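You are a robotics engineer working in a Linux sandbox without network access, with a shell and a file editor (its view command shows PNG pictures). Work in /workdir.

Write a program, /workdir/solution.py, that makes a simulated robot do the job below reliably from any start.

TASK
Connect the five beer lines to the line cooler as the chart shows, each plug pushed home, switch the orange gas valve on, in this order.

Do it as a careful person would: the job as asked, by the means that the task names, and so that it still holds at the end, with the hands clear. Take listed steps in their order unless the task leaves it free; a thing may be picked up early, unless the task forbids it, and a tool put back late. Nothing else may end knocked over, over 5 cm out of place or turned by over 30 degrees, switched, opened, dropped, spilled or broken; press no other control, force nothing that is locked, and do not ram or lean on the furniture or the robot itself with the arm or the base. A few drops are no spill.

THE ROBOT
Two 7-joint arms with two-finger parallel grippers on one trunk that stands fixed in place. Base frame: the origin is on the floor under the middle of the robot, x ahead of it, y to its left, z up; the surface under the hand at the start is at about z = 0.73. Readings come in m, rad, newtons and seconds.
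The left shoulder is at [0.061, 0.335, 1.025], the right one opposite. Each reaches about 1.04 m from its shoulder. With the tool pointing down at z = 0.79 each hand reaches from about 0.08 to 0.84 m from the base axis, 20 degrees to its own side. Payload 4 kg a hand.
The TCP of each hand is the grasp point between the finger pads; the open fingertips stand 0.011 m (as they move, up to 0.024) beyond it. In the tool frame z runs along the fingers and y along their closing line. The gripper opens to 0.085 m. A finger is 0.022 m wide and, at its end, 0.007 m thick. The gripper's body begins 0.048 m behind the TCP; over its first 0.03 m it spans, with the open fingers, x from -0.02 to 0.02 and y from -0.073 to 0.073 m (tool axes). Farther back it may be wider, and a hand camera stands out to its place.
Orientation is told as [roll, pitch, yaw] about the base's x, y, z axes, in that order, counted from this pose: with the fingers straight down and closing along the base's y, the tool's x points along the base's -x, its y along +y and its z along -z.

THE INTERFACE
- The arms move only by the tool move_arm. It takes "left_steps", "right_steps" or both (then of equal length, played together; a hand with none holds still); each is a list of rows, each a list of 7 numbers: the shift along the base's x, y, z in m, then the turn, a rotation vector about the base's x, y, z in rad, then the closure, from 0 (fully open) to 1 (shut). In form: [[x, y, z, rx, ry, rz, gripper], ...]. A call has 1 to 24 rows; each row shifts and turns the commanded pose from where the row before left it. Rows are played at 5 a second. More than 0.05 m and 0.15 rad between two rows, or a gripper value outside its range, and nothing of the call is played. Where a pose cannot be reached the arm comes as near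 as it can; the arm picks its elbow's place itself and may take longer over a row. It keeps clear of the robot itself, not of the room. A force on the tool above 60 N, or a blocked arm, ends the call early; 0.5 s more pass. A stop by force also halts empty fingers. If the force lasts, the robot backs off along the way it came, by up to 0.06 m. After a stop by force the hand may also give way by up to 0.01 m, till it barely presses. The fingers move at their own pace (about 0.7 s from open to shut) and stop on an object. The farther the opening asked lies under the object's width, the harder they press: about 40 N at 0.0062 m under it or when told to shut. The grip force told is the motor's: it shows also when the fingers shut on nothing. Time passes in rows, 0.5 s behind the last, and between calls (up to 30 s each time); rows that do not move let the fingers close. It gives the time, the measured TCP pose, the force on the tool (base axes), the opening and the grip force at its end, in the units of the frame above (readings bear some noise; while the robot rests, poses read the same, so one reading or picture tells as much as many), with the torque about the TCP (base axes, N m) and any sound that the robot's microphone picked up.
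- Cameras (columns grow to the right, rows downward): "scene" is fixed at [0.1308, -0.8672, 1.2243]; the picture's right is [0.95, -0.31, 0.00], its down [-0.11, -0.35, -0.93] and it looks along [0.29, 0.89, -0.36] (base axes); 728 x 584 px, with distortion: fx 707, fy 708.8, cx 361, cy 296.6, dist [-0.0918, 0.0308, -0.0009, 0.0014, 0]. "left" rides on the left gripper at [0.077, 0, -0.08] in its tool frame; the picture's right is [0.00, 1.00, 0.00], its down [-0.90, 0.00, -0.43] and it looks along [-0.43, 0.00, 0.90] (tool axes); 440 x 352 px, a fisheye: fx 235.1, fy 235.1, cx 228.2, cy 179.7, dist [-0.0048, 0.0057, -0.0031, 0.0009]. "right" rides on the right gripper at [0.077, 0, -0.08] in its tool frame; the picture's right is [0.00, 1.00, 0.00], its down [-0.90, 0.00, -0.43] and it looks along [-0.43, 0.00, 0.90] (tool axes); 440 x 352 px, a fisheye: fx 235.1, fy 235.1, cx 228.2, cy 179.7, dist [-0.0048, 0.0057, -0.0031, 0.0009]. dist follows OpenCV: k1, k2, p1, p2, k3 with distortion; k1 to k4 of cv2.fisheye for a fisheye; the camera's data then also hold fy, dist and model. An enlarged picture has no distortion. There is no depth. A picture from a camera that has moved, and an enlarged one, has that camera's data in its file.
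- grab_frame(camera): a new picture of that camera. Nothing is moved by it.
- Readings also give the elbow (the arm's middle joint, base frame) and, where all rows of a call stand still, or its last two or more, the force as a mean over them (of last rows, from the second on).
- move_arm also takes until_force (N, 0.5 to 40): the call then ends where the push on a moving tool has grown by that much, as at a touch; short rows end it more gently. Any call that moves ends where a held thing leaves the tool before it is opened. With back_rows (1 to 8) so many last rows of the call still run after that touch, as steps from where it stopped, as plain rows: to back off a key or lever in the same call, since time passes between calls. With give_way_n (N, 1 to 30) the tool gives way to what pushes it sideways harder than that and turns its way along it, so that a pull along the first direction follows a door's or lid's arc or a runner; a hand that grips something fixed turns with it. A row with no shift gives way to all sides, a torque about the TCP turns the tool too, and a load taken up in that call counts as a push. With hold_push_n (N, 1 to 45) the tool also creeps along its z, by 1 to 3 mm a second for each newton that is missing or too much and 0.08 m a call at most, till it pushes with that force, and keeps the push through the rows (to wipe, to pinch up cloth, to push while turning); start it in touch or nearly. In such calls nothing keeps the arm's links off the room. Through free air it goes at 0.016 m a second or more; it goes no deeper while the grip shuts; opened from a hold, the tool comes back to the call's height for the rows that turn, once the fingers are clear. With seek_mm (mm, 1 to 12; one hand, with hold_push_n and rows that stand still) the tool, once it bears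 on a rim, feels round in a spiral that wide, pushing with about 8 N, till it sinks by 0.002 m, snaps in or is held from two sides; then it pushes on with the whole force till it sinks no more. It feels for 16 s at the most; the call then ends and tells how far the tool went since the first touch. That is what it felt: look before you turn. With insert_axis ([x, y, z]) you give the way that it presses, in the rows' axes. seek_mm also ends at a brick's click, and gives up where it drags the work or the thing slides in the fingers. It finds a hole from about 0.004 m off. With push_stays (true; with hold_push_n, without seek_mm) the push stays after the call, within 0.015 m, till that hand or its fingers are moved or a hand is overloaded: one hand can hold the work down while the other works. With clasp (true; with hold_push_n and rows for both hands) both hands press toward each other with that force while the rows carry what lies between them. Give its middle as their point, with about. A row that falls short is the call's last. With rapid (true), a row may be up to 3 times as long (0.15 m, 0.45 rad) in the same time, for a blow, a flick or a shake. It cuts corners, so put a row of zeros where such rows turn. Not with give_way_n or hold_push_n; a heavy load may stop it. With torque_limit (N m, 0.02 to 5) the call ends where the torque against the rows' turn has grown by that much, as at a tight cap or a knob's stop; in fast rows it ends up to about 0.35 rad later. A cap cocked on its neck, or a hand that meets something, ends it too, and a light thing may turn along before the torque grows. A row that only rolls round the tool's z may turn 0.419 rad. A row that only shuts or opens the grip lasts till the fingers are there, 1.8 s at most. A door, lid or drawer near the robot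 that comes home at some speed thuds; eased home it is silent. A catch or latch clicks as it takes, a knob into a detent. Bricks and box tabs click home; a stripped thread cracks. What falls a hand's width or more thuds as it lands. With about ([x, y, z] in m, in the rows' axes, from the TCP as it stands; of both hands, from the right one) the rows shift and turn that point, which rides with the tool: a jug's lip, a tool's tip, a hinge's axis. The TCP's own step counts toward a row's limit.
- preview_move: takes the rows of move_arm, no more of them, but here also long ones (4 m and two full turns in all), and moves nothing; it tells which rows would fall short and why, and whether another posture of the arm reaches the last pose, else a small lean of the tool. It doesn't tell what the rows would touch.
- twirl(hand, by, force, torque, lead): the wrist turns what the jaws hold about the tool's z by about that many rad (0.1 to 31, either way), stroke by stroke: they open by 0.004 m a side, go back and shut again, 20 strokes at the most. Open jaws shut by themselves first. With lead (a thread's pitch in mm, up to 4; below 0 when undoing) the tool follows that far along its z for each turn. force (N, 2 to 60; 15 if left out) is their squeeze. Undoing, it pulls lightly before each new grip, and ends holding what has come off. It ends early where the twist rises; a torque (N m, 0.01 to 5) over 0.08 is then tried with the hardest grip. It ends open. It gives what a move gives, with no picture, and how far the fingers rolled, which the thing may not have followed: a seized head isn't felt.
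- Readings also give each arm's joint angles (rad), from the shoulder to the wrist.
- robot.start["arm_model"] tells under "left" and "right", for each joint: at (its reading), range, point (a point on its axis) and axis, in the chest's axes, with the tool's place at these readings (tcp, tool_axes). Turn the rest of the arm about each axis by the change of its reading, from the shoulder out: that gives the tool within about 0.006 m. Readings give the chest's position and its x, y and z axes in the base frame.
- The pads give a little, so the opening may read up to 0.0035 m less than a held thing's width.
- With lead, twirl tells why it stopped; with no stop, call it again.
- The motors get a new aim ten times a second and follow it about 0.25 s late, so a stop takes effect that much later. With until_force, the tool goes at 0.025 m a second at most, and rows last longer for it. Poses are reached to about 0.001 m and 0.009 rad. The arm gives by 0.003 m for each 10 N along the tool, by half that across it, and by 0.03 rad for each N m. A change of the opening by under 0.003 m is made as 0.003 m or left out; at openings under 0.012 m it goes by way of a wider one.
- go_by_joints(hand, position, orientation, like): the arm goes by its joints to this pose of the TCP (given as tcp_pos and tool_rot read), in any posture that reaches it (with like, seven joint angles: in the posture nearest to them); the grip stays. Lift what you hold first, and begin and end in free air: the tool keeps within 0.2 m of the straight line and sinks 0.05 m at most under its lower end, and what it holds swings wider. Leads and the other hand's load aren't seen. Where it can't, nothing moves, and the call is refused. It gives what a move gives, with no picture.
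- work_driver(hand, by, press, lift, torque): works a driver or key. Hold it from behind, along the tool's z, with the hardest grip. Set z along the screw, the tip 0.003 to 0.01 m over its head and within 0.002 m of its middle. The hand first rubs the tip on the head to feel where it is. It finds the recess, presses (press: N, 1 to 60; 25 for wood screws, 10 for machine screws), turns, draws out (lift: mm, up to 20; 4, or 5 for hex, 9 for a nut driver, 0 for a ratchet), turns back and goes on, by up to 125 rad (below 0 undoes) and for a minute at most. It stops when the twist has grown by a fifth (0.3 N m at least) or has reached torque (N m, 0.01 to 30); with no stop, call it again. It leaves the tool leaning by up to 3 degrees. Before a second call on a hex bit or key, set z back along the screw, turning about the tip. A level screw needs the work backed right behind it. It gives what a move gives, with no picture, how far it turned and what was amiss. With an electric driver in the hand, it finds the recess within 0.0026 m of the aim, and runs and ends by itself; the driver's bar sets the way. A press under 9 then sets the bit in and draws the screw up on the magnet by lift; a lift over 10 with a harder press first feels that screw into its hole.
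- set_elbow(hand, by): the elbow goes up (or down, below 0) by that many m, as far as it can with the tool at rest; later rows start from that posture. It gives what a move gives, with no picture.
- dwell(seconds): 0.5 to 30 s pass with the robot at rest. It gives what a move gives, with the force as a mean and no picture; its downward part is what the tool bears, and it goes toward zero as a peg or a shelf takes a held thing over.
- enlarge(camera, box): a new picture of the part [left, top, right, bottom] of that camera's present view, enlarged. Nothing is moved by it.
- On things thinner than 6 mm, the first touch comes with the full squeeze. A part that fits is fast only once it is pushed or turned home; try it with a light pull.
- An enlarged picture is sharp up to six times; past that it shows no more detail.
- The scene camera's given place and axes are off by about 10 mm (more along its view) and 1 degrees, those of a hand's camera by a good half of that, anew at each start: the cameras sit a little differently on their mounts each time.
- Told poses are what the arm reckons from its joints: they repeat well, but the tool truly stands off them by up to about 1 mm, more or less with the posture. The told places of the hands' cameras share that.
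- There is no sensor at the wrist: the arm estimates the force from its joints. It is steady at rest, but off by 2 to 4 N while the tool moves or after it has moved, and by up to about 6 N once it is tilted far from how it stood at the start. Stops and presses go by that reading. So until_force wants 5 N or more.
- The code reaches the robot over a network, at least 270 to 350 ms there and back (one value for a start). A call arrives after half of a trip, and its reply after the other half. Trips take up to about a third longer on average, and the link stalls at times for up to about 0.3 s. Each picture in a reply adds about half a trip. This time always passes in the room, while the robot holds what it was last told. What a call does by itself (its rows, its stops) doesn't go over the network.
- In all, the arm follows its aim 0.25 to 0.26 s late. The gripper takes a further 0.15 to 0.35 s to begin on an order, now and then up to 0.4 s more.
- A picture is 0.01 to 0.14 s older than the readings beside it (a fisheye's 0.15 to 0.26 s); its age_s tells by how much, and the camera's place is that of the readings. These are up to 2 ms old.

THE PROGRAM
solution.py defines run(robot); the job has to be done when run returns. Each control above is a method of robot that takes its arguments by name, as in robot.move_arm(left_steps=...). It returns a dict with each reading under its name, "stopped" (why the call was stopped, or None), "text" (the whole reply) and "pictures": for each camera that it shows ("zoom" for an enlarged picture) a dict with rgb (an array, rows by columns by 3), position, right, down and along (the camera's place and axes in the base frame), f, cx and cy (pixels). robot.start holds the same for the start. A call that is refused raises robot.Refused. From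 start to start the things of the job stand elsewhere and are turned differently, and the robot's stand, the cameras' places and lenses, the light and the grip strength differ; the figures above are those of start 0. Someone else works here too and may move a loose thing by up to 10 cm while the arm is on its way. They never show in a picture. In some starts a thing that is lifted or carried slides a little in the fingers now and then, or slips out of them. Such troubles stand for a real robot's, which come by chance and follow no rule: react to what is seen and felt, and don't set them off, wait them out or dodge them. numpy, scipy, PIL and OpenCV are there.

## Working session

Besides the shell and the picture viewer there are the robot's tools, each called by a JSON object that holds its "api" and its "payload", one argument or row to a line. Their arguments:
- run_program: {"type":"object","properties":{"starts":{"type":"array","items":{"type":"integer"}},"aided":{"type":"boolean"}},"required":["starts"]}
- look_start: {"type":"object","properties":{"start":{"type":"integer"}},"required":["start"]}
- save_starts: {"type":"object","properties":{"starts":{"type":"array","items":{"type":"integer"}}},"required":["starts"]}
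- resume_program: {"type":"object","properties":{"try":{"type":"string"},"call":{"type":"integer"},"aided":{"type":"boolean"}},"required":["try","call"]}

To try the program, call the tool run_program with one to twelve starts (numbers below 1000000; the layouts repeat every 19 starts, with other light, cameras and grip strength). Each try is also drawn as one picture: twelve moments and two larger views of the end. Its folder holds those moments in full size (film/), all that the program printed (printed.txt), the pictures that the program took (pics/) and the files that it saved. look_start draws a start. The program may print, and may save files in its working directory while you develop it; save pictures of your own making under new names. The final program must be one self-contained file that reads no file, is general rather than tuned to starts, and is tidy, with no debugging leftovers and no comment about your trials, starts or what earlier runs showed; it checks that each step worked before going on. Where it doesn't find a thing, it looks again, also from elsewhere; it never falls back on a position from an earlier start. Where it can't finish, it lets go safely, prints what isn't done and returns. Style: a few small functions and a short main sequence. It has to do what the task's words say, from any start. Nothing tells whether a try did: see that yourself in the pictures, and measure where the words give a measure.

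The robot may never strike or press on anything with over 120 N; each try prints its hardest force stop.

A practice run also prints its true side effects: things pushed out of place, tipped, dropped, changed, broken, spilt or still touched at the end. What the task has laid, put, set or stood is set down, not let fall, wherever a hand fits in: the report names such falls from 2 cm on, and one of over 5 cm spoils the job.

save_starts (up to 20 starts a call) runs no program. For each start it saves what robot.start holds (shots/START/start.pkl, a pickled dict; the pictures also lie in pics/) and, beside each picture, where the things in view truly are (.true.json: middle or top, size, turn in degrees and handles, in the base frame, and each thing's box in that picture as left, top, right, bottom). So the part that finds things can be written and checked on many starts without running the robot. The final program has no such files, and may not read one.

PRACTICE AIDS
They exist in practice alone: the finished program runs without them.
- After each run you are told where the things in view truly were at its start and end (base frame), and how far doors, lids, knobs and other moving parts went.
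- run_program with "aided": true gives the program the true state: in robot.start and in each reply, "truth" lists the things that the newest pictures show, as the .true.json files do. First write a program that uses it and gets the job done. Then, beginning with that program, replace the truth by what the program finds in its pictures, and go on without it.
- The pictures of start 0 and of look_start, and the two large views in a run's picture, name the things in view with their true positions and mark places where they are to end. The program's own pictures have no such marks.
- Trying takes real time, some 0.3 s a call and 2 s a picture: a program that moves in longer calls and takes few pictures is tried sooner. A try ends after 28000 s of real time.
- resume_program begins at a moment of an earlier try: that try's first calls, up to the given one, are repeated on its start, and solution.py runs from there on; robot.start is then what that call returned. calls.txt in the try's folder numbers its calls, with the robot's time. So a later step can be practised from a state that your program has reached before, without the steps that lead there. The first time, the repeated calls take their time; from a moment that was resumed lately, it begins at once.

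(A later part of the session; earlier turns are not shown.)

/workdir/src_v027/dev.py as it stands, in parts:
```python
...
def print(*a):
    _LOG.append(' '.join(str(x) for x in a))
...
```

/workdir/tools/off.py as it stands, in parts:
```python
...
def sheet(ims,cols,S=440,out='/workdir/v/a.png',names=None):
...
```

View /workdir/v/a.png

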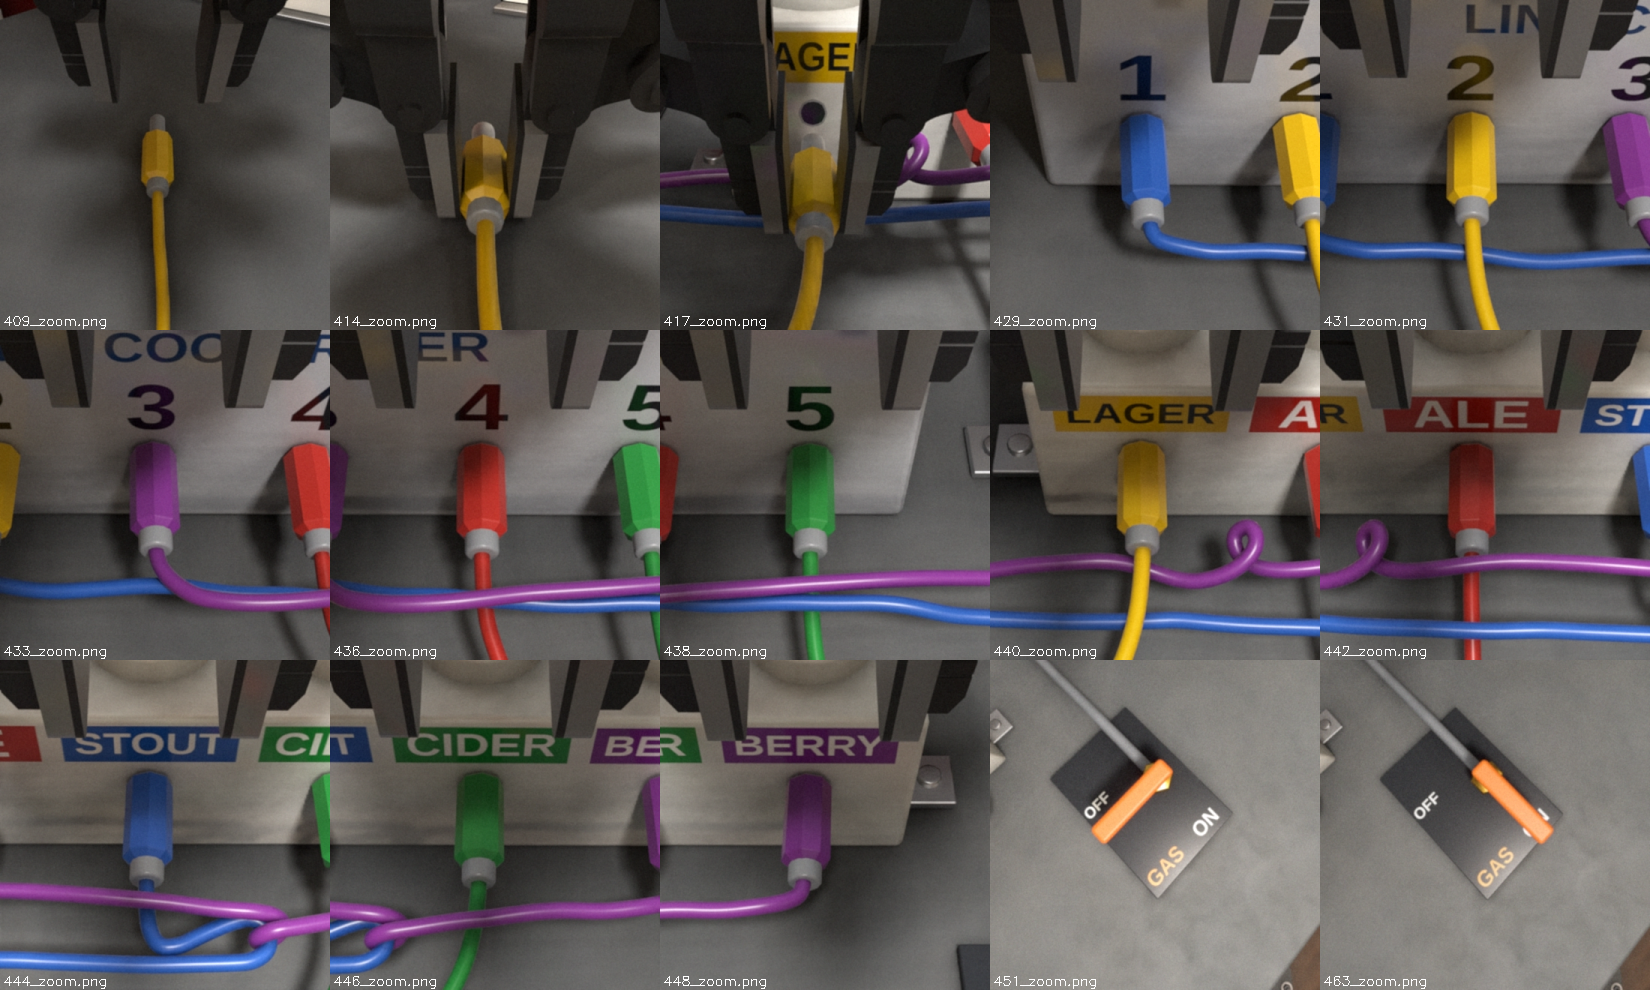

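{"api": "run_program", "payload": {
  "starts": [112,113,114,115,116,117,118,119,120,121,122,123],
  "aided": false
}}

```text
start 112: the program ran to its end; ended at 786 s after 311 calls; force stops 0; side effects: none; picture: runs/028_start112/film.png
truly, at the start (base frame, m): yellow line middle [0.386, 0.367, 0.737]; yellow plug middle [0.293, 0.491, 0.737], turned -154.0 degrees; yellow plug middle [0.325, 0.508, 0.737], turned 30.0 degrees; red line middle [0.254, -0.023, 0.72]; red plug middle [0.284, 0.131, 0.737], turned -21.0 degrees; red plug middle [0.318, 0.117, 0.737], turned -22.0 degrees; blue line middle [0.496, 0.325, 0.733]; blue plug middle [0.484, 0.467, 0.737], turned -158.0 degrees; blue plug middle [0.516, 0.482, 0.737], turned 28.0 degrees; green line middle [0.48, -0.087, 0.733]; green plug middle [0.42, 0.053, 0.737], turned -155.0 degrees; green plug middle [0.451, 0.07, 0.737], turned 32.0 degrees; purple line middle [0.335, 0.281, 0.733]; purple plug middle [0.368, 0.435, 0.737], turned 158.0 degrees; purple plug middle [0.402, 0.424, 0.737], turned -13.0 degrees; orange gas valve middle [0.422, -0.261, 0.784], turned to 0.0 degrees (shut 0.0, open 90.0)
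truly, at the end (base frame, m): yellow line middle [0.426, 0.179, 0.752]; yellow plug middle [0.517, 0.34, 0.77], turned 44.0 degrees; yellow plug middle [0.517, 0.07, 0.77], turned 92.0 degrees; red line middle [0.388, 0.079, 0.749]; red plug middle [0.517, 0.24, 0.77], turned -89.0 degrees; red plug middle [0.517, 0.01, 0.77], turned -89.0 degrees; blue line middle [0.418, 0.172, 0.755]; blue plug middle [0.517, 0.39, 0.77], turned -102.0 degrees; blue plug middle [0.517, -0.05, 0.77], turned -131.0 degrees; green line middle [0.383, 0.05, 0.747]; green plug middle [0.517, 0.19, 0.77], turned -87.0 degrees; green plug middle [0.517, -0.11, 0.77], turned 84.0 degrees; purple line middle [0.444, 0.061, 0.767]; purple plug middle [0.517, -0.169, 0.77], turned -94.0 degrees; purple plug middle [0.517, 0.29, 0.77], turned -78.0 degrees; orange gas valve middle [0.398, -0.285, 0.784], turned to 90.0 degrees (shut 0.0, open 90.0)
truly, parts that move: orange gas valve turns from 0 (shut) to 90 (open) degrees: 0 at the start, 0 to 90 on the way, 90 at the end

start 113: the program ran to its end; ended at 803 s after 334 calls; force stops 0; side effects: none; picture: runs/028_start113/film.png
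truly, at the start (base frame, m): yellow line middle [0.296, 0.107, 0.739]; yellow plug middle [0.22, 0.243, 0.738], turned -7.0 degrees; yellow plug middle [0.268, 0.259, 0.737], turned -172.0 degrees; red line middle [0.299, -0.287, 0.733]; red plug middle [0.257, -0.171, 0.737], turned 42.0 degrees; red plug middle [0.288, -0.153, 0.737], turned -153.0 degrees; blue line middle [0.32, 0.087, 0.737]; blue plug middle [0.388, 0.232, 0.737], turned -29.0 degrees; blue plug middle [0.42, 0.205, 0.737], turned -33.0 degrees; green line middle [0.404, -0.258, 0.733]; green plug middle [0.365, -0.116, 0.737], turned 151.0 degrees; green plug middle [0.4, -0.126, 0.737], turned -13.0 degrees; purple line middle [0.32, 0.149, 0.733]; purple plug middle [0.33, 0.3, 0.737], turned -6.0 degrees; purple plug middle [0.347, 0.307, 0.737], turned 14.0 degrees; orange gas valve middle [0.372, -0.411, 0.784], turned to 0.0 degrees (shut 0.0, open 90.0)
truly, at the end (base frame, m): yellow line middle [0.398, 0.047, 0.758]; yellow plug middle [0.467, 0.19, 0.77], turned -90.0 degrees; yellow plug middle [0.467, -0.08, 0.77], turned -90.0 degrees; red line middle [0.342, -0.07, 0.744]; red plug middle [0.467, 0.09, 0.77], turned 86.0 degrees; red plug middle [0.467, -0.14, 0.77], turned -86.0 degrees; blue line middle [0.388, 0.016, 0.754]; blue plug middle [0.467, 0.24, 0.77], turned -87.0 degrees; blue plug middle [0.467, -0.2, 0.77], turned -90.0 degrees; green line middle [0.352, -0.118, 0.746]; green plug middle [0.467, 0.04, 0.77], turned 68.0 degrees; green plug middle [0.467, -0.26, 0.77], turned 77.0 degrees; purple line middle [0.398, -0.085, 0.769]; purple plug middle [0.467, 0.14, 0.77], turned -104.0 degrees; purple plug middle [0.467, -0.32, 0.77], turned -89.0 degrees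; orange gas valve middle [0.348, -0.435, 0.784], turned to 90.0 degrees (shut 0.0, open 90.0)
truly, parts that move: orange gas valve turns from 0 (shut) to 90 (open) degrees: 0 at the start, 0 to 90 on the way, 90 at the end

start 114: the program ran to its end; ended at 825 s after 338 calls; force stops 0; side effects: none; picture: runs/028_start114/film.png
truly, at the start (base frame, m): yellow line middle [0.392, 0.254, 0.733]; yellow plug middle [0.349, 0.398, 0.737], turned -154.0 degrees; yellow plug middle [0.382, 0.412, 0.737], turned 28.0 degrees; red line middle [0.312, -0.253, 0.728]; red plug middle [0.38, -0.111, 0.737], turned -34.0 degrees; red plug middle [0.41, -0.131, 0.737], turned -33.0 degrees; blue line middle [0.494, 0.179, 0.734]; blue plug middle [0.509, 0.333, 0.737], turned 166.0 degrees; blue plug middle [0.543, 0.33, 0.737], turned 163.0 degrees; green line middle [0.463, -0.182, 0.733]; green plug middle [0.469, -0.024, 0.739], turned 115.0 degrees; green plug middle [0.511, -0.031, 0.737], turned -4.0 degrees; purple line middle [0.474, 0.11, 0.735]; purple plug middle [0.427, 0.265, 0.737], turned -166.0 degrees; purple plug middle [0.46, 0.262, 0.738], turned -59.0 degrees; orange gas valve middle [0.472, -0.361, 0.784], turned to 0.0 degrees (shut 0.0, open 90.0)
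truly, at the end (base frame, m): yellow line middle [0.466, 0.101, 0.758]; yellow plug middle [0.567, 0.24, 0.77], turned -76.0 degrees; yellow plug middle [0.567, -0.03, 0.77], turned 85.0 degrees; red line middle [0.424, 0.021, 0.744]; red plug middle [0.567, 0.14, 0.77], turned -89.0 degrees; red plug middle [0.567, -0.09, 0.77], turned -48.0 degrees; blue line middle [0.506, 0.066, 0.77]; blue plug middle [0.567, 0.29, 0.77], turned 91.0 degrees; blue plug middle [0.567, -0.149, 0.77], turned 89.0 degrees; green line middle [0.452, -0.061, 0.749]; green plug middle [0.567, -0.21, 0.77], turned 32.0 degrees; green plug middle [0.567, 0.09, 0.77], turned -57.0 degrees; purple line middle [0.491, -0.025, 0.765]; purple plug middle [0.567, -0.269, 0.77], turned 85.0 degrees; purple plug middle [0.567, 0.19, 0.77], turned 89.0 degrees; orange gas valve middle [0.448, -0.385, 0.784], turned to 90.0 degrees (shut 0.0, open 90.0)
truly, parts that move: orange gas valve turns from 0 (shut) to 90 (open) degrees: 0 at the start, 0 to 90 on the way, 90 at the end

start 115: the program ran to its end; ended at 776 s after 320 calls; force stops 0; side effects: none; picture: runs/028_start115/film.png
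truly, at the start (base frame, m): yellow line middle [0.215, 0.08, 0.73]; yellow plug middle [0.243, 0.235, 0.737], turned -18.0 degrees; yellow plug middle [0.277, 0.224, 0.737], turned -18.0 degrees; red line middle [0.287, -0.254, 0.733]; red plug middle [0.285, -0.097, 0.737], turned 0.0 degrees; red plug middle [0.321, -0.1, 0.737], turned 170.0 degrees; blue line middle [0.49, 0.283, 0.795]; blue plug middle [0.451, 0.395, 0.737], turned 10.0 degrees; blue plug middle [0.488, 0.403, 0.737], turned -171.0 degrees; green line middle [0.411, -0.162, 0.733]; green plug middle [0.379, -0.007, 0.737], turned 179.0 degrees; green plug middle [0.415, -0.004, 0.737], turned 10.0 degrees; purple line middle [0.403, 0.237, 0.733]; purple plug middle [0.329, 0.376, 0.737], turned -165.0 degrees; purple plug middle [0.363, 0.389, 0.737], turned 26.0 degrees; orange gas valve middle [0.372, -0.361, 0.784], turned to 0.0 degrees (shut 0.0, open 90.0)
truly, at the end (base frame, m): yellow line middle [0.328, 0.101, 0.751]; yellow plug middle [0.467, 0.24, 0.77], turned -90.0 degrees; yellow plug middle [0.467, -0.03, 0.77], turned -86.0 degrees; red line middle [0.327, -0.002, 0.747]; red plug middle [0.467, 0.14, 0.77], turned -34.0 degrees; red plug middle [0.467, -0.09, 0.77], turned -84.0 degrees; blue line middle [0.369, 0.071, 0.766]; blue plug middle [0.467, 0.29, 0.77], turned 90.0 degrees; blue plug middle [0.467, -0.15, 0.77], turned -90.0 degrees; green line middle [0.335, -0.051, 0.747]; green plug middle [0.467, 0.09, 0.77], turned 81.0 degrees; green plug middle [0.467, -0.21, 0.77], turned 87.0 degrees; purple line middle [0.393, -0.039, 0.767]; purple plug middle [0.467, -0.269, 0.77], turned -92.0 degrees; purple plug middle [0.467, 0.19, 0.77], turned 85.0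 degrees; orange gas valve middle [0.348, -0.385, 0.784], turned to 90.0 degrees (shut 0.0, open 90.0)
truly, parts that move: orange gas valve turns from 0 (shut) to 90 (open) degrees: 0 at the start, 0 to 90 on the way, 90 at the end

start 116: the program ran to its end; ended at 959 s after 390 calls; force stops 0; side effects: none; picture: runs/028_start116/film.png
truly, at the start (base frame, m): yellow line middle [0.229, 0.257, 0.733]; yellow plug middle [0.246, 0.414, 0.737], turned -9.0 degrees; yellow plug middle [0.281, 0.406, 0.737], turned -11.0 degrees; red line middle [0.403, -0.134, 0.767]; red plug middle [0.27, -0.058, 0.737], turned -119.0 degrees; red plug middle [0.3, -0.027, 0.737], turned -140.0 degrees; blue line middle [0.441, 0.217, 0.733]; blue plug middle [0.406, 0.365, 0.737], turned -166.0 degrees; blue plug middle [0.44, 0.376, 0.737], turned 21.0 degrees; green line middle [0.416, -0.148, 0.733]; green plug middle [0.385, -0.017, 0.737], turned -146.0 degrees; green plug middle [0.414, 0.004, 0.737], turned 40.0 degrees; purple line middle [0.332, 0.15, 0.733]; purple plug middle [0.322, 0.308, 0.737], turned 171.0 degrees; purple plug middle [0.358, 0.306, 0.737], turned 2.0 degrees; orange gas valve middle [0.372, -0.311, 0.784], turned to 0.0 degrees (shut 0.0, open 90.0)
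truly, at the end (base frame, m): yellow line middle [0.355, 0.142, 0.751]; yellow plug middle [0.467, 0.02, 0.77], turned -90.0 degrees; yellow plug middle [0.467, 0.29, 0.77], turned 29.0 degrees; red line middle [0.386, 0.053, 0.754]; red plug middle [0.467, 0.19, 0.77], turned 93.0 degrees; red plug middle [0.467, -0.04, 0.77], turned 92.0 degrees; blue line middle [0.375, 0.122, 0.758]; blue plug middle [0.467, -0.099, 0.77], turned -73.0 degrees; blue plug middle [0.467, 0.34, 0.77], turned 91.0 degrees; green line middle [0.412, 0.003, 0.754]; green plug middle [0.467, 0.14, 0.77], turned 112.0 degrees; green plug middle [0.467, -0.16, 0.77], turned 90.0 degrees; purple line middle [0.384, 0.011, 0.768]; purple plug middle [0.467, -0.22, 0.77], turned -94.0 degrees; purple plug middle [0.467, 0.24, 0.77], turned -28.0 degrees; orange gas valve middle [0.348, -0.335, 0.784], turned to 90.0 degrees (shut 0.0, open 90.0)
truly, parts that move: orange gas valve turns from 0 (shut) to 90 (open) degrees: 0 at the start, 0 to 90 on the way, 90 at the end

start 117: the program ran to its end; ended at 755 s after 325 calls; force stops 0; side effects: none; picture: runs/028_start117/film.png
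truly, at the start (base frame, m): yellow line middle [0.37, 0.309, 0.735]; yellow plug middle [0.334, 0.452, 0.737], turned -158.0 degrees; yellow plug middle [0.367, 0.467, 0.737], turned 146.0 degrees; red line middle [0.35, -0.091, 0.733]; red plug middle [0.298, 0.057, 0.737], turned 19.0 degrees; red plug middle [0.336, 0.066, 0.738], turned 132.0 degrees; blue line middle [0.47, 0.154, 0.733]; blue plug middle [0.461, 0.312, 0.737], turned 170.0 degrees; blue plug middle [0.497, 0.31, 0.737], turned 2.0 degrees; green line middle [0.434, -0.15, 0.733]; green plug middle [0.39, -0.002, 0.737], turned 179.0 degrees; green plug middle [0.426, 0.001, 0.737], turned 8.0 degrees; purple line middle [0.354, 0.207, 0.733]; purple plug middle [0.372, 0.364, 0.737], turned 161.0 degrees; purple plug middle [0.407, 0.356, 0.737], turned -10.0 degrees; orange gas valve middle [0.422, -0.311, 0.784], turned to 0.0 degrees (shut 0.0, open 90.0)
truly, at the end (base frame, m): yellow line middle [0.395, 0.153, 0.749]; yellow plug middle [0.517, 0.02, 0.77], turned -90.0 degrees; yellow plug middle [0.517, 0.29, 0.77], turned 63.0 degrees; red line middle [0.379, 0.047, 0.746]; red plug middle [0.517, 0.19, 0.77], turned -25.0 degrees; red plug middle [0.517, -0.04, 0.77], turned 87.0 degrees; blue line middle [0.438, 0.121, 0.755]; blue plug middle [0.517, -0.1, 0.77], turned 88.0 degrees; blue plug middle [0.517, 0.34, 0.77], turned 91.0 degrees; green line middle [0.384, -0.002, 0.747]; green plug middle [0.517, 0.14, 0.77], turned 70.0 degrees; green plug middle [0.517, -0.16, 0.77], turned -87.0 degrees; purple line middle [0.435, 0.01, 0.766]; purple plug middle [0.517, -0.22, 0.77], turned -94.0 degrees; purple plug middle [0.517, 0.24, 0.77], turned -89.0 degrees; orange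 gas valve middle [0.398, -0.335, 0.784], turned to 90.0 degrees (shut 0.0, open 90.0)
truly, parts that move: orange gas valve turns from 0 (shut) to 90 (open) degrees: 0 at the start, 0 to 90 on the way, 90 at the end

start 118: the program ran to its end; ended at 748 s after 314 calls; force stops 0; side effects: none; picture: runs/028_start118/film.png
truly, at the start (base frame, m): yellow line middle [0.284, 0.265, 0.733]; yellow plug middle [0.274, 0.411, 0.737], turned -165.0 degrees; yellow plug middle [0.307, 0.422, 0.737], turned 22.0 degrees; red line middle [0.27, -0.22, 0.733]; red plug middle [0.24, -0.065, 0.737], turned 11.0 degrees; red plug middle [0.276, -0.062, 0.737], turned -180.0 degrees; blue line middle [0.415, 0.223, 0.735]; blue plug middle [0.444, 0.364, 0.737], turned -177.0 degrees; blue plug middle [0.48, 0.367, 0.737], turned 9.0 degrees; green line middle [0.387, -0.238, 0.734]; green plug middle [0.383, -0.119, 0.737], turned 11.0 degrees; green plug middle [0.419, -0.127, 0.737], turned 165.0 degrees; purple line middle [0.386, 0.173, 0.733]; purple plug middle [0.316, 0.314, 0.737], turned -164.0 degrees; purple plug middle [0.349, 0.326, 0.737], turned 26.0 degrees; orange gas valve middle [0.372, -0.361, 0.784], turned to 0.0 degrees (shut 0.0, open 90.0)
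truly, at the end (base frame, m): yellow line middle [0.376, 0.098, 0.757]; yellow plug middle [0.467, -0.03, 0.77], turned -89.0 degrees; yellow plug middle [0.467, 0.24, 0.77], turned -79.0 degrees; red line middle [0.364, -0.009, 0.754]; red plug middle [0.467, 0.14, 0.77], turned -85.0 degrees; red plug middle [0.467, -0.09, 0.77], turned 63.0 degrees; blue line middle [0.364, 0.072, 0.754]; blue plug middle [0.467, 0.29, 0.77], turned -93.0 degrees; blue plug middle [0.467, -0.15, 0.77], turned -166.0 degrees; green line middle [0.352, -0.071, 0.744]; green plug middle [0.467, 0.09, 0.77], turned 67.0 degrees; green plug middle [0.467, -0.209, 0.77], turned 91.0 degrees; purple line middle [0.387, -0.036, 0.76]; purple plug middle [0.467, -0.27, 0.77], turned 87.0 degrees; purple plug middle [0.467, 0.19, 0.77], turned 72.0 degrees; orange gas valve middle [0.348, -0.385, 0.784], turned to 89.8 degrees (shut 0.0, open 90.0)
truly, parts that move: orange gas valve turns from 0 (shut) to 90 (open) degrees: 0 at the start, 0 to 89.8 on the way, 89.8 at the end

start 119: the program ran to its end; ended at 4746 s after 1401 calls; force stops 0; side effects: none; picture: runs/028_start119/film.png
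truly, at the start (base frame, m): yellow line middle [0.36, 0.253, 0.738]; yellow plug middle [0.243, 0.356, 0.738], turned 60.0 degrees; yellow plug middle [0.263, 0.374, 0.739], turned 7.0 degrees; red line middle [0.248, -0.137, 0.733]; red plug middle [0.271, 0.019, 0.737], turned -9.0 degrees; red plug middle [0.306, 0.01, 0.737], turned 161.0 degrees; blue line middle [0.381, 0.29, 0.734]; blue plug middle [0.396, 0.435, 0.737], turned 158.0 degrees; blue plug middle [0.431, 0.449, 0.737], turned 167.0 degrees; green line middle [0.425, -0.125, 0.733]; green plug middle [0.412, 0.027, 0.737], turned -175.0 degrees; green plug middle [0.448, 0.033, 0.737], turned 12.0 degrees; purple line middle [0.327, 0.239, 0.734]; purple plug middle [0.324, 0.401, 0.737], turned 172.0 degrees; purple plug middle [0.347, 0.388, 0.738], turned -44.0 degrees; orange gas valve middle [0.372, -0.311, 0.784], turned to 0.0 degrees (shut 0.0, open 90.0)
truly, at the end (base frame, m): yellow line middle [0.382, 0.209, 0.786]; yellow plug middle [0.467, 0.29, 0.77], turned -93.0 degrees; yellow plug middle [0.466, 0.02, 0.77], turned 92.0 degrees; red line middle [0.331, 0.07, 0.748]; red plug middle [0.467, 0.19, 0.77], turned -40.0 degrees; red plug middle [0.467, -0.04, 0.77], turned -61.0 degrees; blue line middle [0.397, 0.002, 0.759]; blue plug middle [0.361, 0.006, 0.739], turned 96.0 degrees; blue plug middle [0.467, -0.1, 0.77], turned -89.0 degrees; green line middle [0.349, 0.033, 0.749]; green plug middle [0.466, 0.14, 0.77], turned 92.0 degrees; green plug middle [0.467, -0.16, 0.77], turned 82.0 degrees; purple line middle [0.42, 0.011, 0.78]; purple plug middle [0.467, 0.24, 0.77], turned 93.0 degrees; purple plug middle [0.466, -0.22, 0.77], turned -89.0 degrees; orange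 gas valve middle [0.372, -0.311, 0.784], turned to 0.0 degrees (shut 0.0, open 90.0)
truly, parts that move: orange gas valve turns from 0 (shut) to 90 (open) degrees: 0 at the start, 0 to 0 on the way, 0 at the end
Not done: connect the five beer lines and switch the gas valve on (no plug is home in the blue line's cooler port).

start 120: the program ran to its end; ended at 916 s after 378 calls; force stops 0; side effects: none; picture: runs/028_start120/film.png
truly, at the start (base frame, m): yellow line middle [0.326, 0.274, 0.734]; yellow plug middle [0.246, 0.415, 0.737], turned -153.0 degrees; yellow plug middle [0.272, 0.416, 0.737], turned -152.0 degrees; red line middle [0.357, -0.139, 0.733]; red plug middle [0.28, -0.002, 0.737], turned 29.0 degrees; red plug middle [0.313, 0.012, 0.737], turned -161.0 degrees; blue line middle [0.445, 0.27, 0.733]; blue plug middle [0.44, 0.427, 0.737], turned 172.0 degrees; blue plug middle [0.456, 0.426, 0.737], turned 4.0 degrees; green line middle [0.439, -0.15, 0.733]; green plug middle [0.414, 0.002, 0.737], turned 6.0 degrees; green plug middle [0.45, 0.004, 0.737], turned 13.0 degrees; purple line middle [0.308, 0.259, 0.735]; purple plug middle [0.341, 0.422, 0.738], turned -126.0 degrees; purple plug middle [0.405, 0.38, 0.738], turned -51.0 degrees; orange gas valve middle [0.372, -0.311, 0.784], turned to 0.0 degrees (shut 0.0, open 90.0)
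truly, at the end (base frame, m): yellow line middle [0.396, 0.098, 0.762]; yellow plug middle [0.467, 0.289, 0.77], turned -87.0 degrees; yellow plug middle [0.467, 0.02, 0.77], turned -138.0 degrees; red line middle [0.374, 0.017, 0.751]; red plug middle [0.467, 0.19, 0.77], turned 36.0 degrees; red plug middle [0.467, -0.04, 0.77], turned 74.0 degrees; blue line middle [0.372, 0.119, 0.752]; blue plug middle [0.467, 0.34, 0.77], turned -94.0 degrees; blue plug middle [0.467, -0.1, 0.77], turned -87.0 degrees; green line middle [0.362, -0.028, 0.75]; green plug middle [0.467, 0.14, 0.77], turned -89.0 degrees; green plug middle [0.467, -0.16, 0.77], turned 87.0 degrees; purple line middle [0.4, 0.015, 0.76]; purple plug middle [0.467, -0.219, 0.77], turned -92.0 degrees; purple plug middle [0.467, 0.24, 0.77], turned 91.0 degrees; orange gas valve middle [0.348, -0.335, 0.784], turned to 90.0 degrees (shut 0.0, open 90.0)
truly, parts that move: orange gas valve turns from 0 (shut) to 90 (open) degrees: 0 at the start, 0 to 90 on the way, 90 at the end

start 121: the program ran to its end; ended at 779 s after 318 calls; force stops 0; side effects: none; picture: runs/028_start121/film.png
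truly, at the start (base frame, m): yellow line middle [0.251, 0.226, 0.733]; yellow plug middle [0.232, 0.383, 0.737], turned 174.0 degrees; yellow plug middle [0.268, 0.383, 0.737], turned 5.0 degrees; red line middle [0.286, -0.202, 0.733]; red plug middle [0.244, -0.087, 0.737], turned 20.0 degrees; red plug middle [0.279, -0.079, 0.737], turned -172.0 degrees; blue line middle [0.422, 0.278, 0.733]; blue plug middle [0.392, 0.433, 0.737], turned 178.0 degrees; blue plug middle [0.427, 0.436, 0.737], turned 9.0 degrees; green line middle [0.416, -0.178, 0.742]; green plug middle [0.377, -0.048, 0.737], turned 154.0 degrees; green plug middle [0.409, -0.064, 0.737], turned 154.0 degrees; purple line middle [0.386, 0.159, 0.733]; purple plug middle [0.315, 0.3, 0.737], turned -167.0 degrees; purple plug middle [0.349, 0.312, 0.737], turned 25.0 degrees; orange gas valve middle [0.372, -0.311, 0.784], turned to 0.0 degrees (shut 0.0, open 90.0)
truly, at the end (base frame, m): yellow line middle [0.355, 0.152, 0.749]; yellow plug middle [0.467, 0.02, 0.77], turned -90.0 degrees; yellow plug middle [0.467, 0.29, 0.77], turned -85.0 degrees; red line middle [0.345, 0.043, 0.744]; red plug middle [0.467, 0.19, 0.77], turned -55.0 degrees; red plug middle [0.467, -0.04, 0.77], turned 62.0 degrees; blue line middle [0.367, 0.121, 0.755]; blue plug middle [0.467, 0.34, 0.771], turned -97.0 degrees; blue plug middle [0.467, -0.1, 0.77], turned -126.0 degrees; green line middle [0.364, -0.016, 0.752]; green plug middle [0.467, 0.14, 0.77], turned 90.0 degrees; green plug middle [0.467, -0.16, 0.77], turned 88.0 degrees; purple line middle [0.405, 0.012, 0.767]; purple plug middle [0.467, -0.219, 0.77], turned 97.0 degrees; purple plug middle [0.467, 0.24, 0.77], turned -83.0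 degrees; orange gas valve middle [0.348, -0.335, 0.784], turned to 90.0 degrees (shut 0.0, open 90.0)
truly, parts that move: orange gas valve turns from 0 (shut) to 90 (open) degrees: 0 at the start, 0 to 90 on the way, 90 at the end

start 122: the program ran to its end; ended at 867 s after 355 calls; force stops 0; side effects: none; picture: runs/028_start122/film.png
truly, at the start (base frame, m): yellow line middle [0.328, 0.184, 0.735]; yellow plug middle [0.296, 0.337, 0.738], turned -44.0 degrees; yellow plug middle [0.315, 0.34, 0.742], turned 1.0 degrees; red line middle [0.273, -0.17, 0.733]; red plug middle [0.242, -0.016, 0.737], turned 20.0 degrees; red plug middle [0.278, -0.012, 0.737], turned -177.0 degrees; blue line middle [0.428, 0.349, 0.733]; blue plug middle [0.472, 0.494, 0.737], turned 163.0 degrees; blue plug middle [0.507, 0.486, 0.737], turned -11.0 degrees; green line middle [0.384, -0.129, 0.733]; green plug middle [0.363, -0.004, 0.737], turned -178.0 degrees; green plug middle [0.398, -0.001, 0.737], turned 9.0 degrees; purple line middle [0.333, 0.329, 0.733]; purple plug middle [0.376, 0.481, 0.737], turned 150.0 degrees; purple plug middle [0.409, 0.467, 0.737], turned -18.0 degrees; orange gas valve middle [0.372, -0.261, 0.784], turned to 0.0 degrees (shut 0.0, open 90.0)
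truly, at the end (base frame, m): yellow line middle [0.39, 0.167, 0.758]; yellow plug middle [0.467, 0.34, 0.77], turned -88.0 degrees; yellow plug middle [0.467, 0.07, 0.77], turned -89.0 degrees; red line middle [0.326, 0.104, 0.744]; red plug middle [0.467, 0.24, 0.77], turned -28.0 degrees; red plug middle [0.467, 0.01, 0.77], turned -87.0 degrees; blue line middle [0.375, 0.165, 0.768]; blue plug middle [0.467, -0.05, 0.77], turned 93.0 degrees; blue plug middle [0.467, 0.39, 0.77], turned 91.0 degrees; green line middle [0.344, 0.056, 0.744]; green plug middle [0.467, 0.19, 0.77], turned 74.0 degrees; green plug middle [0.467, -0.11, 0.77], turned 68.0 degrees; purple line middle [0.395, 0.061, 0.762]; purple plug middle [0.467, -0.17, 0.77], turned -91.0 degrees; purple plug middle [0.467, 0.29, 0.77], turned 86.0 degrees; orange gas valve middle [0.348, -0.285, 0.784], turned to 90.0 degrees (shut 0.0, open 90.0)
truly, parts that move: orange gas valve turns from 0 (shut) to 90 (open) degrees: 0 at the start, 0 to 90 on the way, 90 at the end

start 123: the program ran to its end; ended at 885 s after 371 calls; force stops 0; side effects: none; picture: runs/028_start123/film.png
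truly, at the start (base frame, m): yellow line middle [0.228, 0.097, 0.733]; yellow plug middle [0.249, 0.253, 0.737], turned -14.0 degrees; yellow plug middle [0.284, 0.244, 0.737], turned -14.0 degrees; red line middle [0.296, -0.237, 0.733]; red plug middle [0.277, -0.091, 0.737], turned 27.0 degrees; red plug middle [0.311, -0.079, 0.737], turned -163.0 degrees; blue line middle [0.389, 0.131, 0.755]; blue plug middle [0.395, 0.269, 0.738], turned -2.0 degrees; blue plug middle [0.43, 0.265, 0.738], turned -6.0 degrees; green line middle [0.43, -0.131, 0.733]; green plug middle [0.395, 0.018, 0.737], turned 22.0 degrees; green plug middle [0.431, 0.029, 0.738], turned 161.0 degrees; purple line middle [0.378, 0.255, 0.733]; purple plug middle [0.398, 0.381, 0.737], turned -159.0 degrees; purple plug middle [0.43, 0.398, 0.737], turned 31.0 degrees; orange gas valve middle [0.372, -0.361, 0.784], turned to 0.0 degrees (shut 0.0, open 90.0)
truly, at the end (base frame, m): yellow line middle [0.373, 0.094, 0.757]; yellow plug middle [0.467, 0.24, 0.77], turned -89.0 degrees; yellow plug middle [0.467, -0.03, 0.77], turned -91.0 degrees; red line middle [0.335, 0.039, 0.745]; red plug middle [0.467, 0.14, 0.77], turned -71.0 degrees; red plug middle [0.467, -0.09, 0.77], turned 90.0 degrees; blue line middle [0.41, 0.074, 0.76]; blue plug middle [0.467, -0.15, 0.77], turned -90.0 degrees; blue plug middle [0.467, 0.29, 0.77], turned 90.0 degrees; green line middle [0.334, -0.055, 0.744]; green plug middle [0.467, 0.09, 0.77], turned 83.0 degrees; green plug middle [0.467, -0.21, 0.77], turned 85.0 degrees; purple line middle [0.39, -0.038, 0.768]; purple plug middle [0.467, -0.27, 0.77], turned 89.0 degrees; purple plug middle [0.467, 0.19, 0.77], turned -87.0 degrees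; orange gas valve middle [0.348, -0.385, 0.784], turned to 90.0 degrees (shut 0.0, open 90.0)
truly, parts that move: orange gas valve turns from 0 (shut) to 90 (open) degrees: 0 at the start, 0 to 90 on the way, 90 at the end
```

```bash
cd /workdir; cat > tools/pics.py <<'E'
import sys; sys.path.insert(0,'/workdir/tools')
from off import *
S,C,run=int(sys.argv[1]),int(sys.argv[2]),sys.argv[3]
fs=sorted(glob.glob(f'/workdir/runs/{run}/pics/*.png'),key=lambda f:int(os.path.basename(f).split('_')[0]))
print(len(fs))
idx=list(range(len(fs)))[slice(*map(int,sys.argv[4:]))]
sheet([cv2.imread(fs[i])[::-1,::-1,::-1] for i in idx],C,S,names=[f'{i} '+os.path.basename(fs[i])[:-4] for i in idx])
E
ls runs/028_start119/pics | grep png | sort -n | tr '\n' ' ' | cut -c1-3000; python3 tools/pics.py 210 8 028_start119 18 66
```

```text
000_left.png 000_right.png 000_scene.png 005_zoom.png 007_zoom.png 010_right.png 013_right.png 015_right.png 018_right.png 020_zoom.png 023_zoom.png 027_left.png 029_left.png 032_left.png 034_left.png 037_left.png 039_left.png 042_left.png 044_left.png 047_left.png 048_zoom.png 051_left.png 054_left.png 057_zoom.png 059_zoom.png 065_zoom.png 068_zoom.png 084_zoom.png 087_zoom.png 092_zoom.png 095_zoom.png 108_zoom.png 111_zoom.png 116_zoom.png 119_zoom.png 132_zoom.png 134_zoom.png 137_zoom.png 146_zoom.png 148_zoom.png 151_zoom.png 160_zoom.png 162_zoom.png 167_zoom.png 170_zoom.png 183_zoom.png 185_zoom.png 190_zoom.png 194_zoom.png 211_zoom.png 213_zoom.png 215_zoom.png 224_zoom.png 226_zoom.png 230_zoom.png 234_zoom.png 246_zoom.png 248_zoom.png 253_zoom.png 256_zoom.png 268_zoom.png 270_zoom.png 276_zoom.png 281_zoom.png 298_zoom.png 299_left.png 301_zoom.png 303_zoom.png 307_zoom.png 312_zoom.png 326_zoom.png 327_left.png 329_zoom.png 330_left.png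 332_zoom.png 333_left.png 336_zoom.png 337_left.png 339_zoom.png 340_left.png 342_zoom.png 344_zoom.png 349_zoom.png 358_left.png 364_zoom.png 367_zoom.png 371_zoom.png 378_left.png 385_zoom.png 387_zoom.png 391_zoom.png 399_left.png 406_zoom.png 408_zoom.png 411_zoom.png 414_zoom.png 416_zoom.png 418_zoom.png 429_zoom.png 431_zoom.png 436_zoom.png 438_left.png 446_zoom.png 448_zoom.png 455_zoom.png 457_zoom.png 459_zoom.png 465_left.png 473_zoom.png 476_zoom.png 478_zoom.png 488_zoom.png 490_left.png 493_zoom.png 506_zoom.png 508_zoom.png 512_zoom.png 523_left.png 533_zoom.png 535_zoom.png 539_zoom.png 550_left.png 558_zoom.png 560_zoom.png 564_zoom.png 569_zoom.png 572_zoom.png 576_zoom.png 587_left.png 595_zoom.png 597_zoom.png 599_zoom.png 601_zoom.png 603_zoom.png 605_zoom.png 607_zoom.png 609_zoom.png 611_zoom.png 613_zoom.png 615_zoom.png 617_zoom.png 619_zoom.png 621_zoom.png 623_zoom.png 627_zoom.png 638_left.png 647_zoom.png 649_zoom.png 653_zoom.png 659_left.png 666_zoom.png 668_zoom.png 672_zoom.png 678_left.png 685_zoom.png 687_zoom.png 691_zoom.png 697_left.png 705_zoom.png 708_zoom.png 712_zoom.png 718_left.png 725_zoom.png 728_zoom.png 732_zoom.png 738_left.png 744_zoom.png 745_left.png 747_zoom.png 748_left.png 750_zoom.png 751_left.png 753_zoom.png 754_left.png 757_zoom.png 758_left.png 760_zoom.png 761_left.png 763_zoom.png 764_left.png 766_zoom.png 767_left.png 769_left.png 771_zoom.png 780_zoom.png 781_left.png 783_zoom.png 784_left.png 786_zoom.png 787_left.png 789_zoom.png 790_left.png 792_zoom.png 793_left.png 795_zoom.png 796_left.png 798_zoom.png 799_left.png 801_zoom.png 802_left.png 804_left.png 806_zoom.png 816_zoom.png 817_left.png 819_zoom.png 821_zoom.png 823_zoom.png 824_left.png 826_zoom.png 828_zoom.png 830_zoom.png 832_zoom.png 840_zoom.png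 843_zoom.png 846_zoom.png 847_left.png 849_zoom.png 850_left.png 852_zoom.png 855_zoom.png 857_zoom.png 861_zoom.png 871_zoom.png 872_left.png 874_zoom.png 875_left.png 877_zoom.png 878_left.png 880_zoom.png 882_zoom.png 891_
451
```

View /workdir/v/a.png

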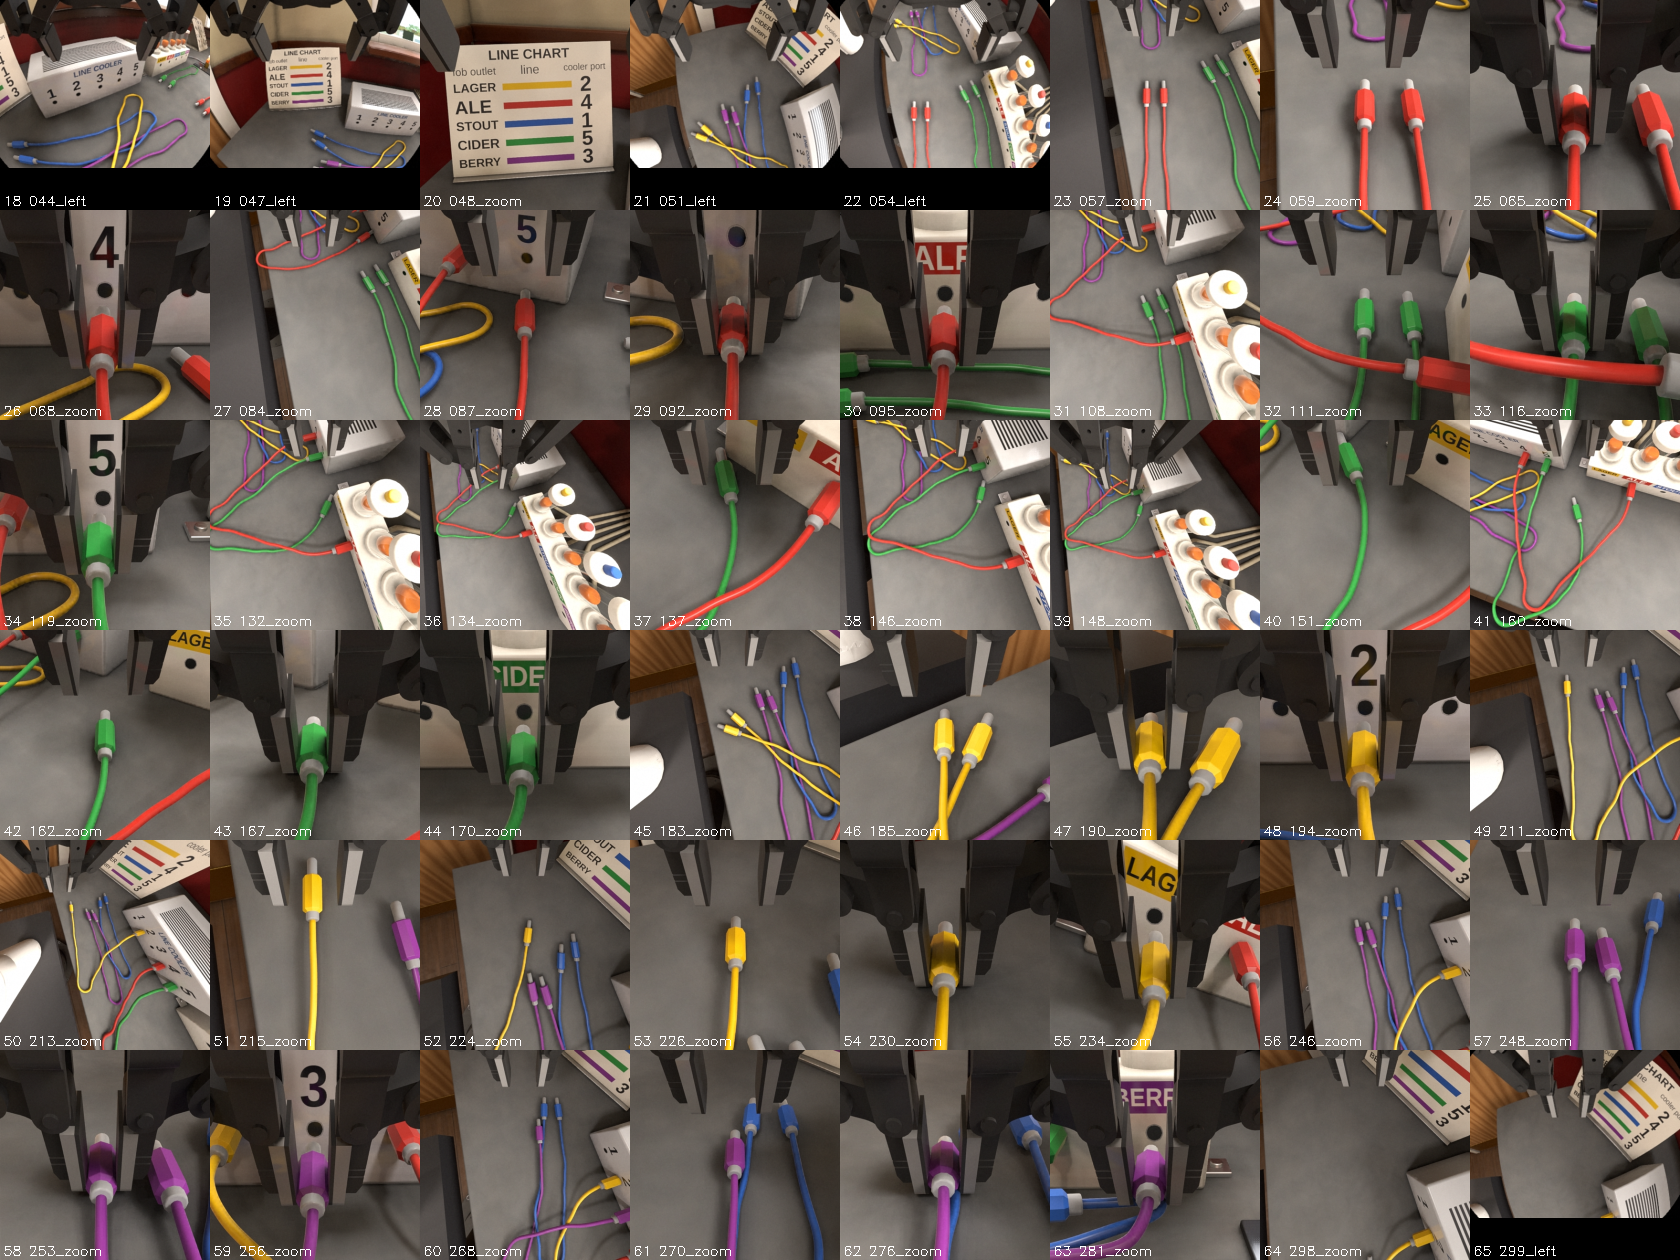

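```bash
cd /workdir; python3 tools/pics.py 280 6 028_start119 66 96
```

```text
451
```

View /workdir/v/a.png

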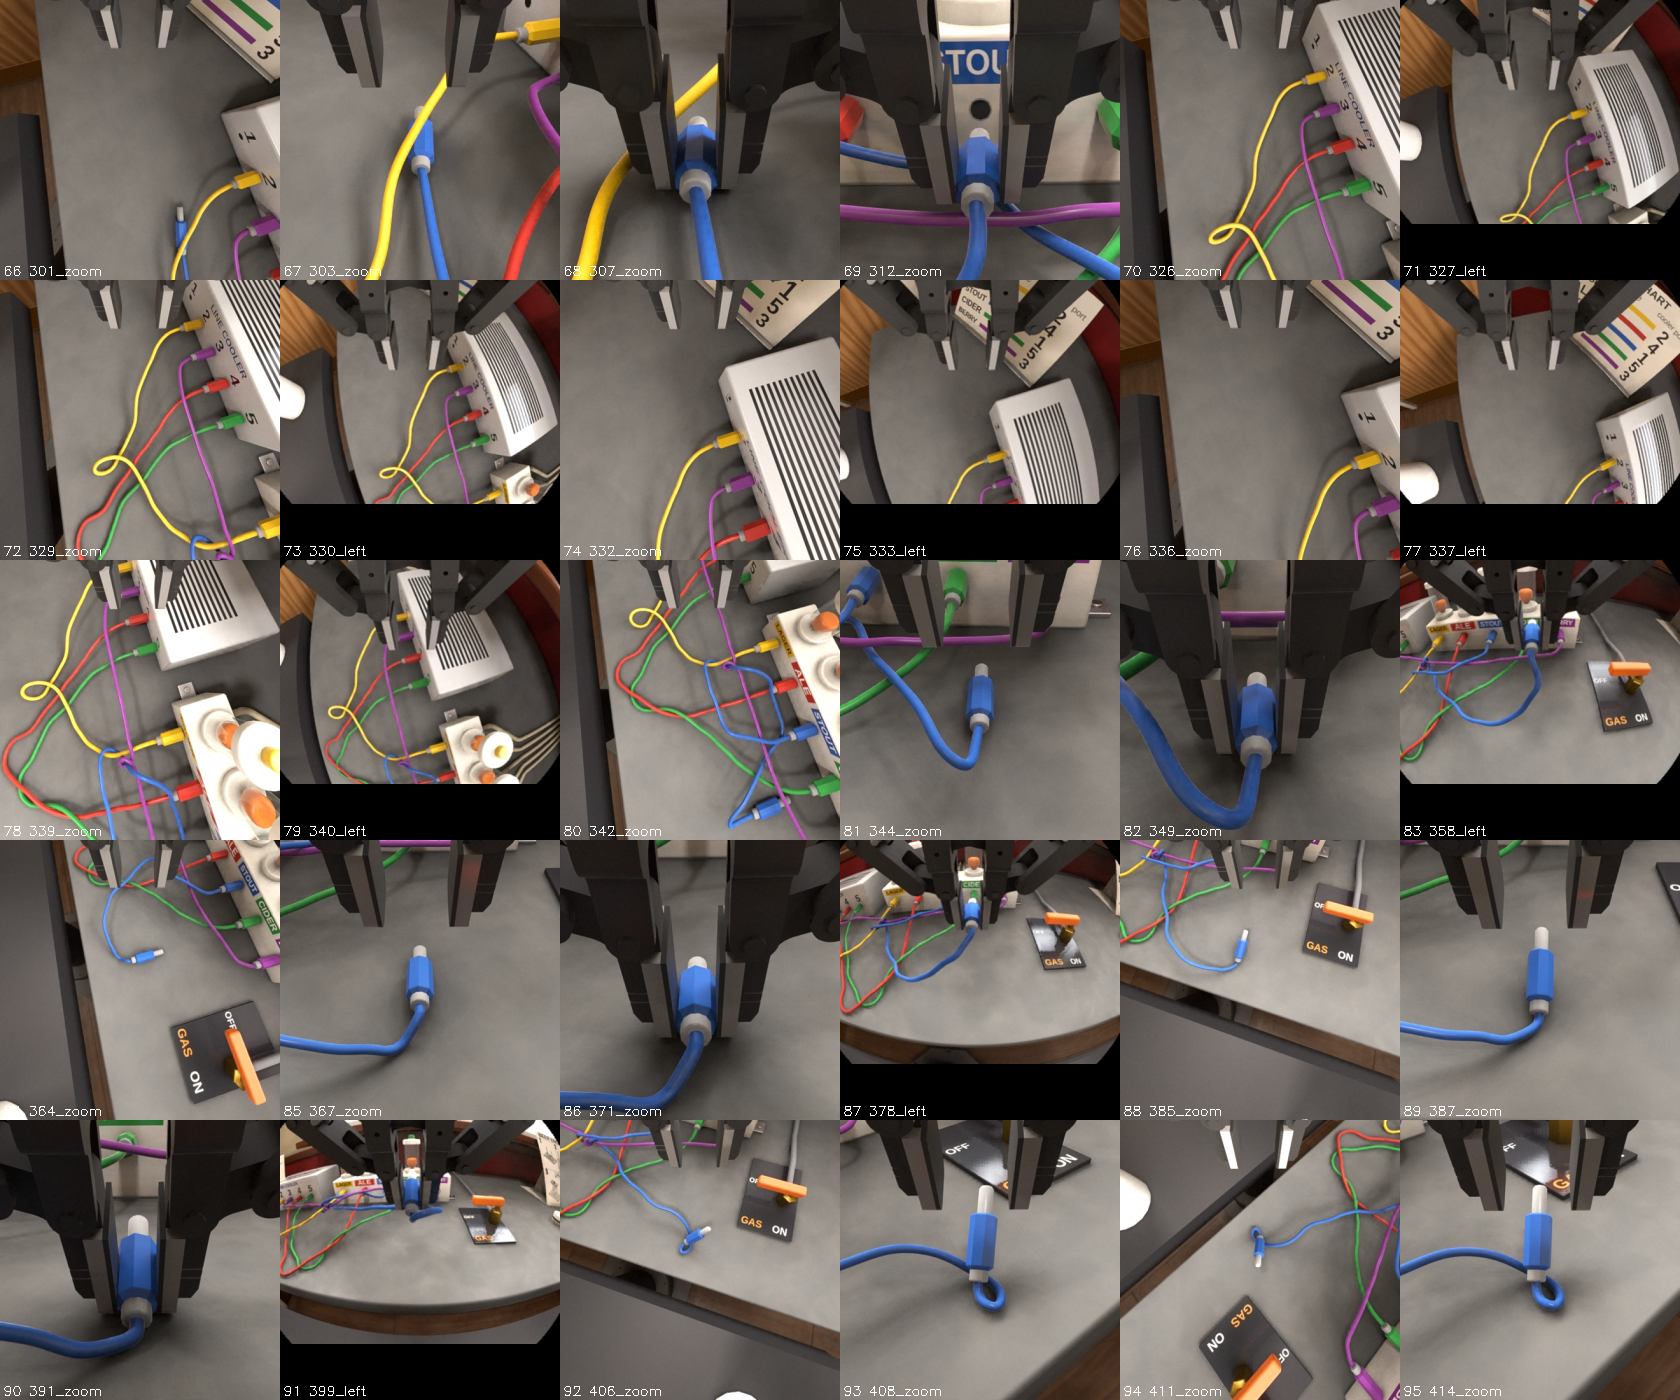

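```bash
cd /workdir; python3 - <<'E'
import sys; sys.path.insert(0,'/workdir/tools')
from off import *
fs=sorted(glob.glob(f'/workdir/runs/028_start119/pics/*.png'),key=lambda f:int(os.path.basename(f).split('_')[0]))
idx=[56,60,63,80,88,len(fs)-12]
sheet([cv2.imread(fs[i])[::-1,::-1,::-1] for i in idx],3,560,names=[f'{i} '+os.path.basename(fs[i])[:-4] for i in idx])
E
```

```text
(no output)
```

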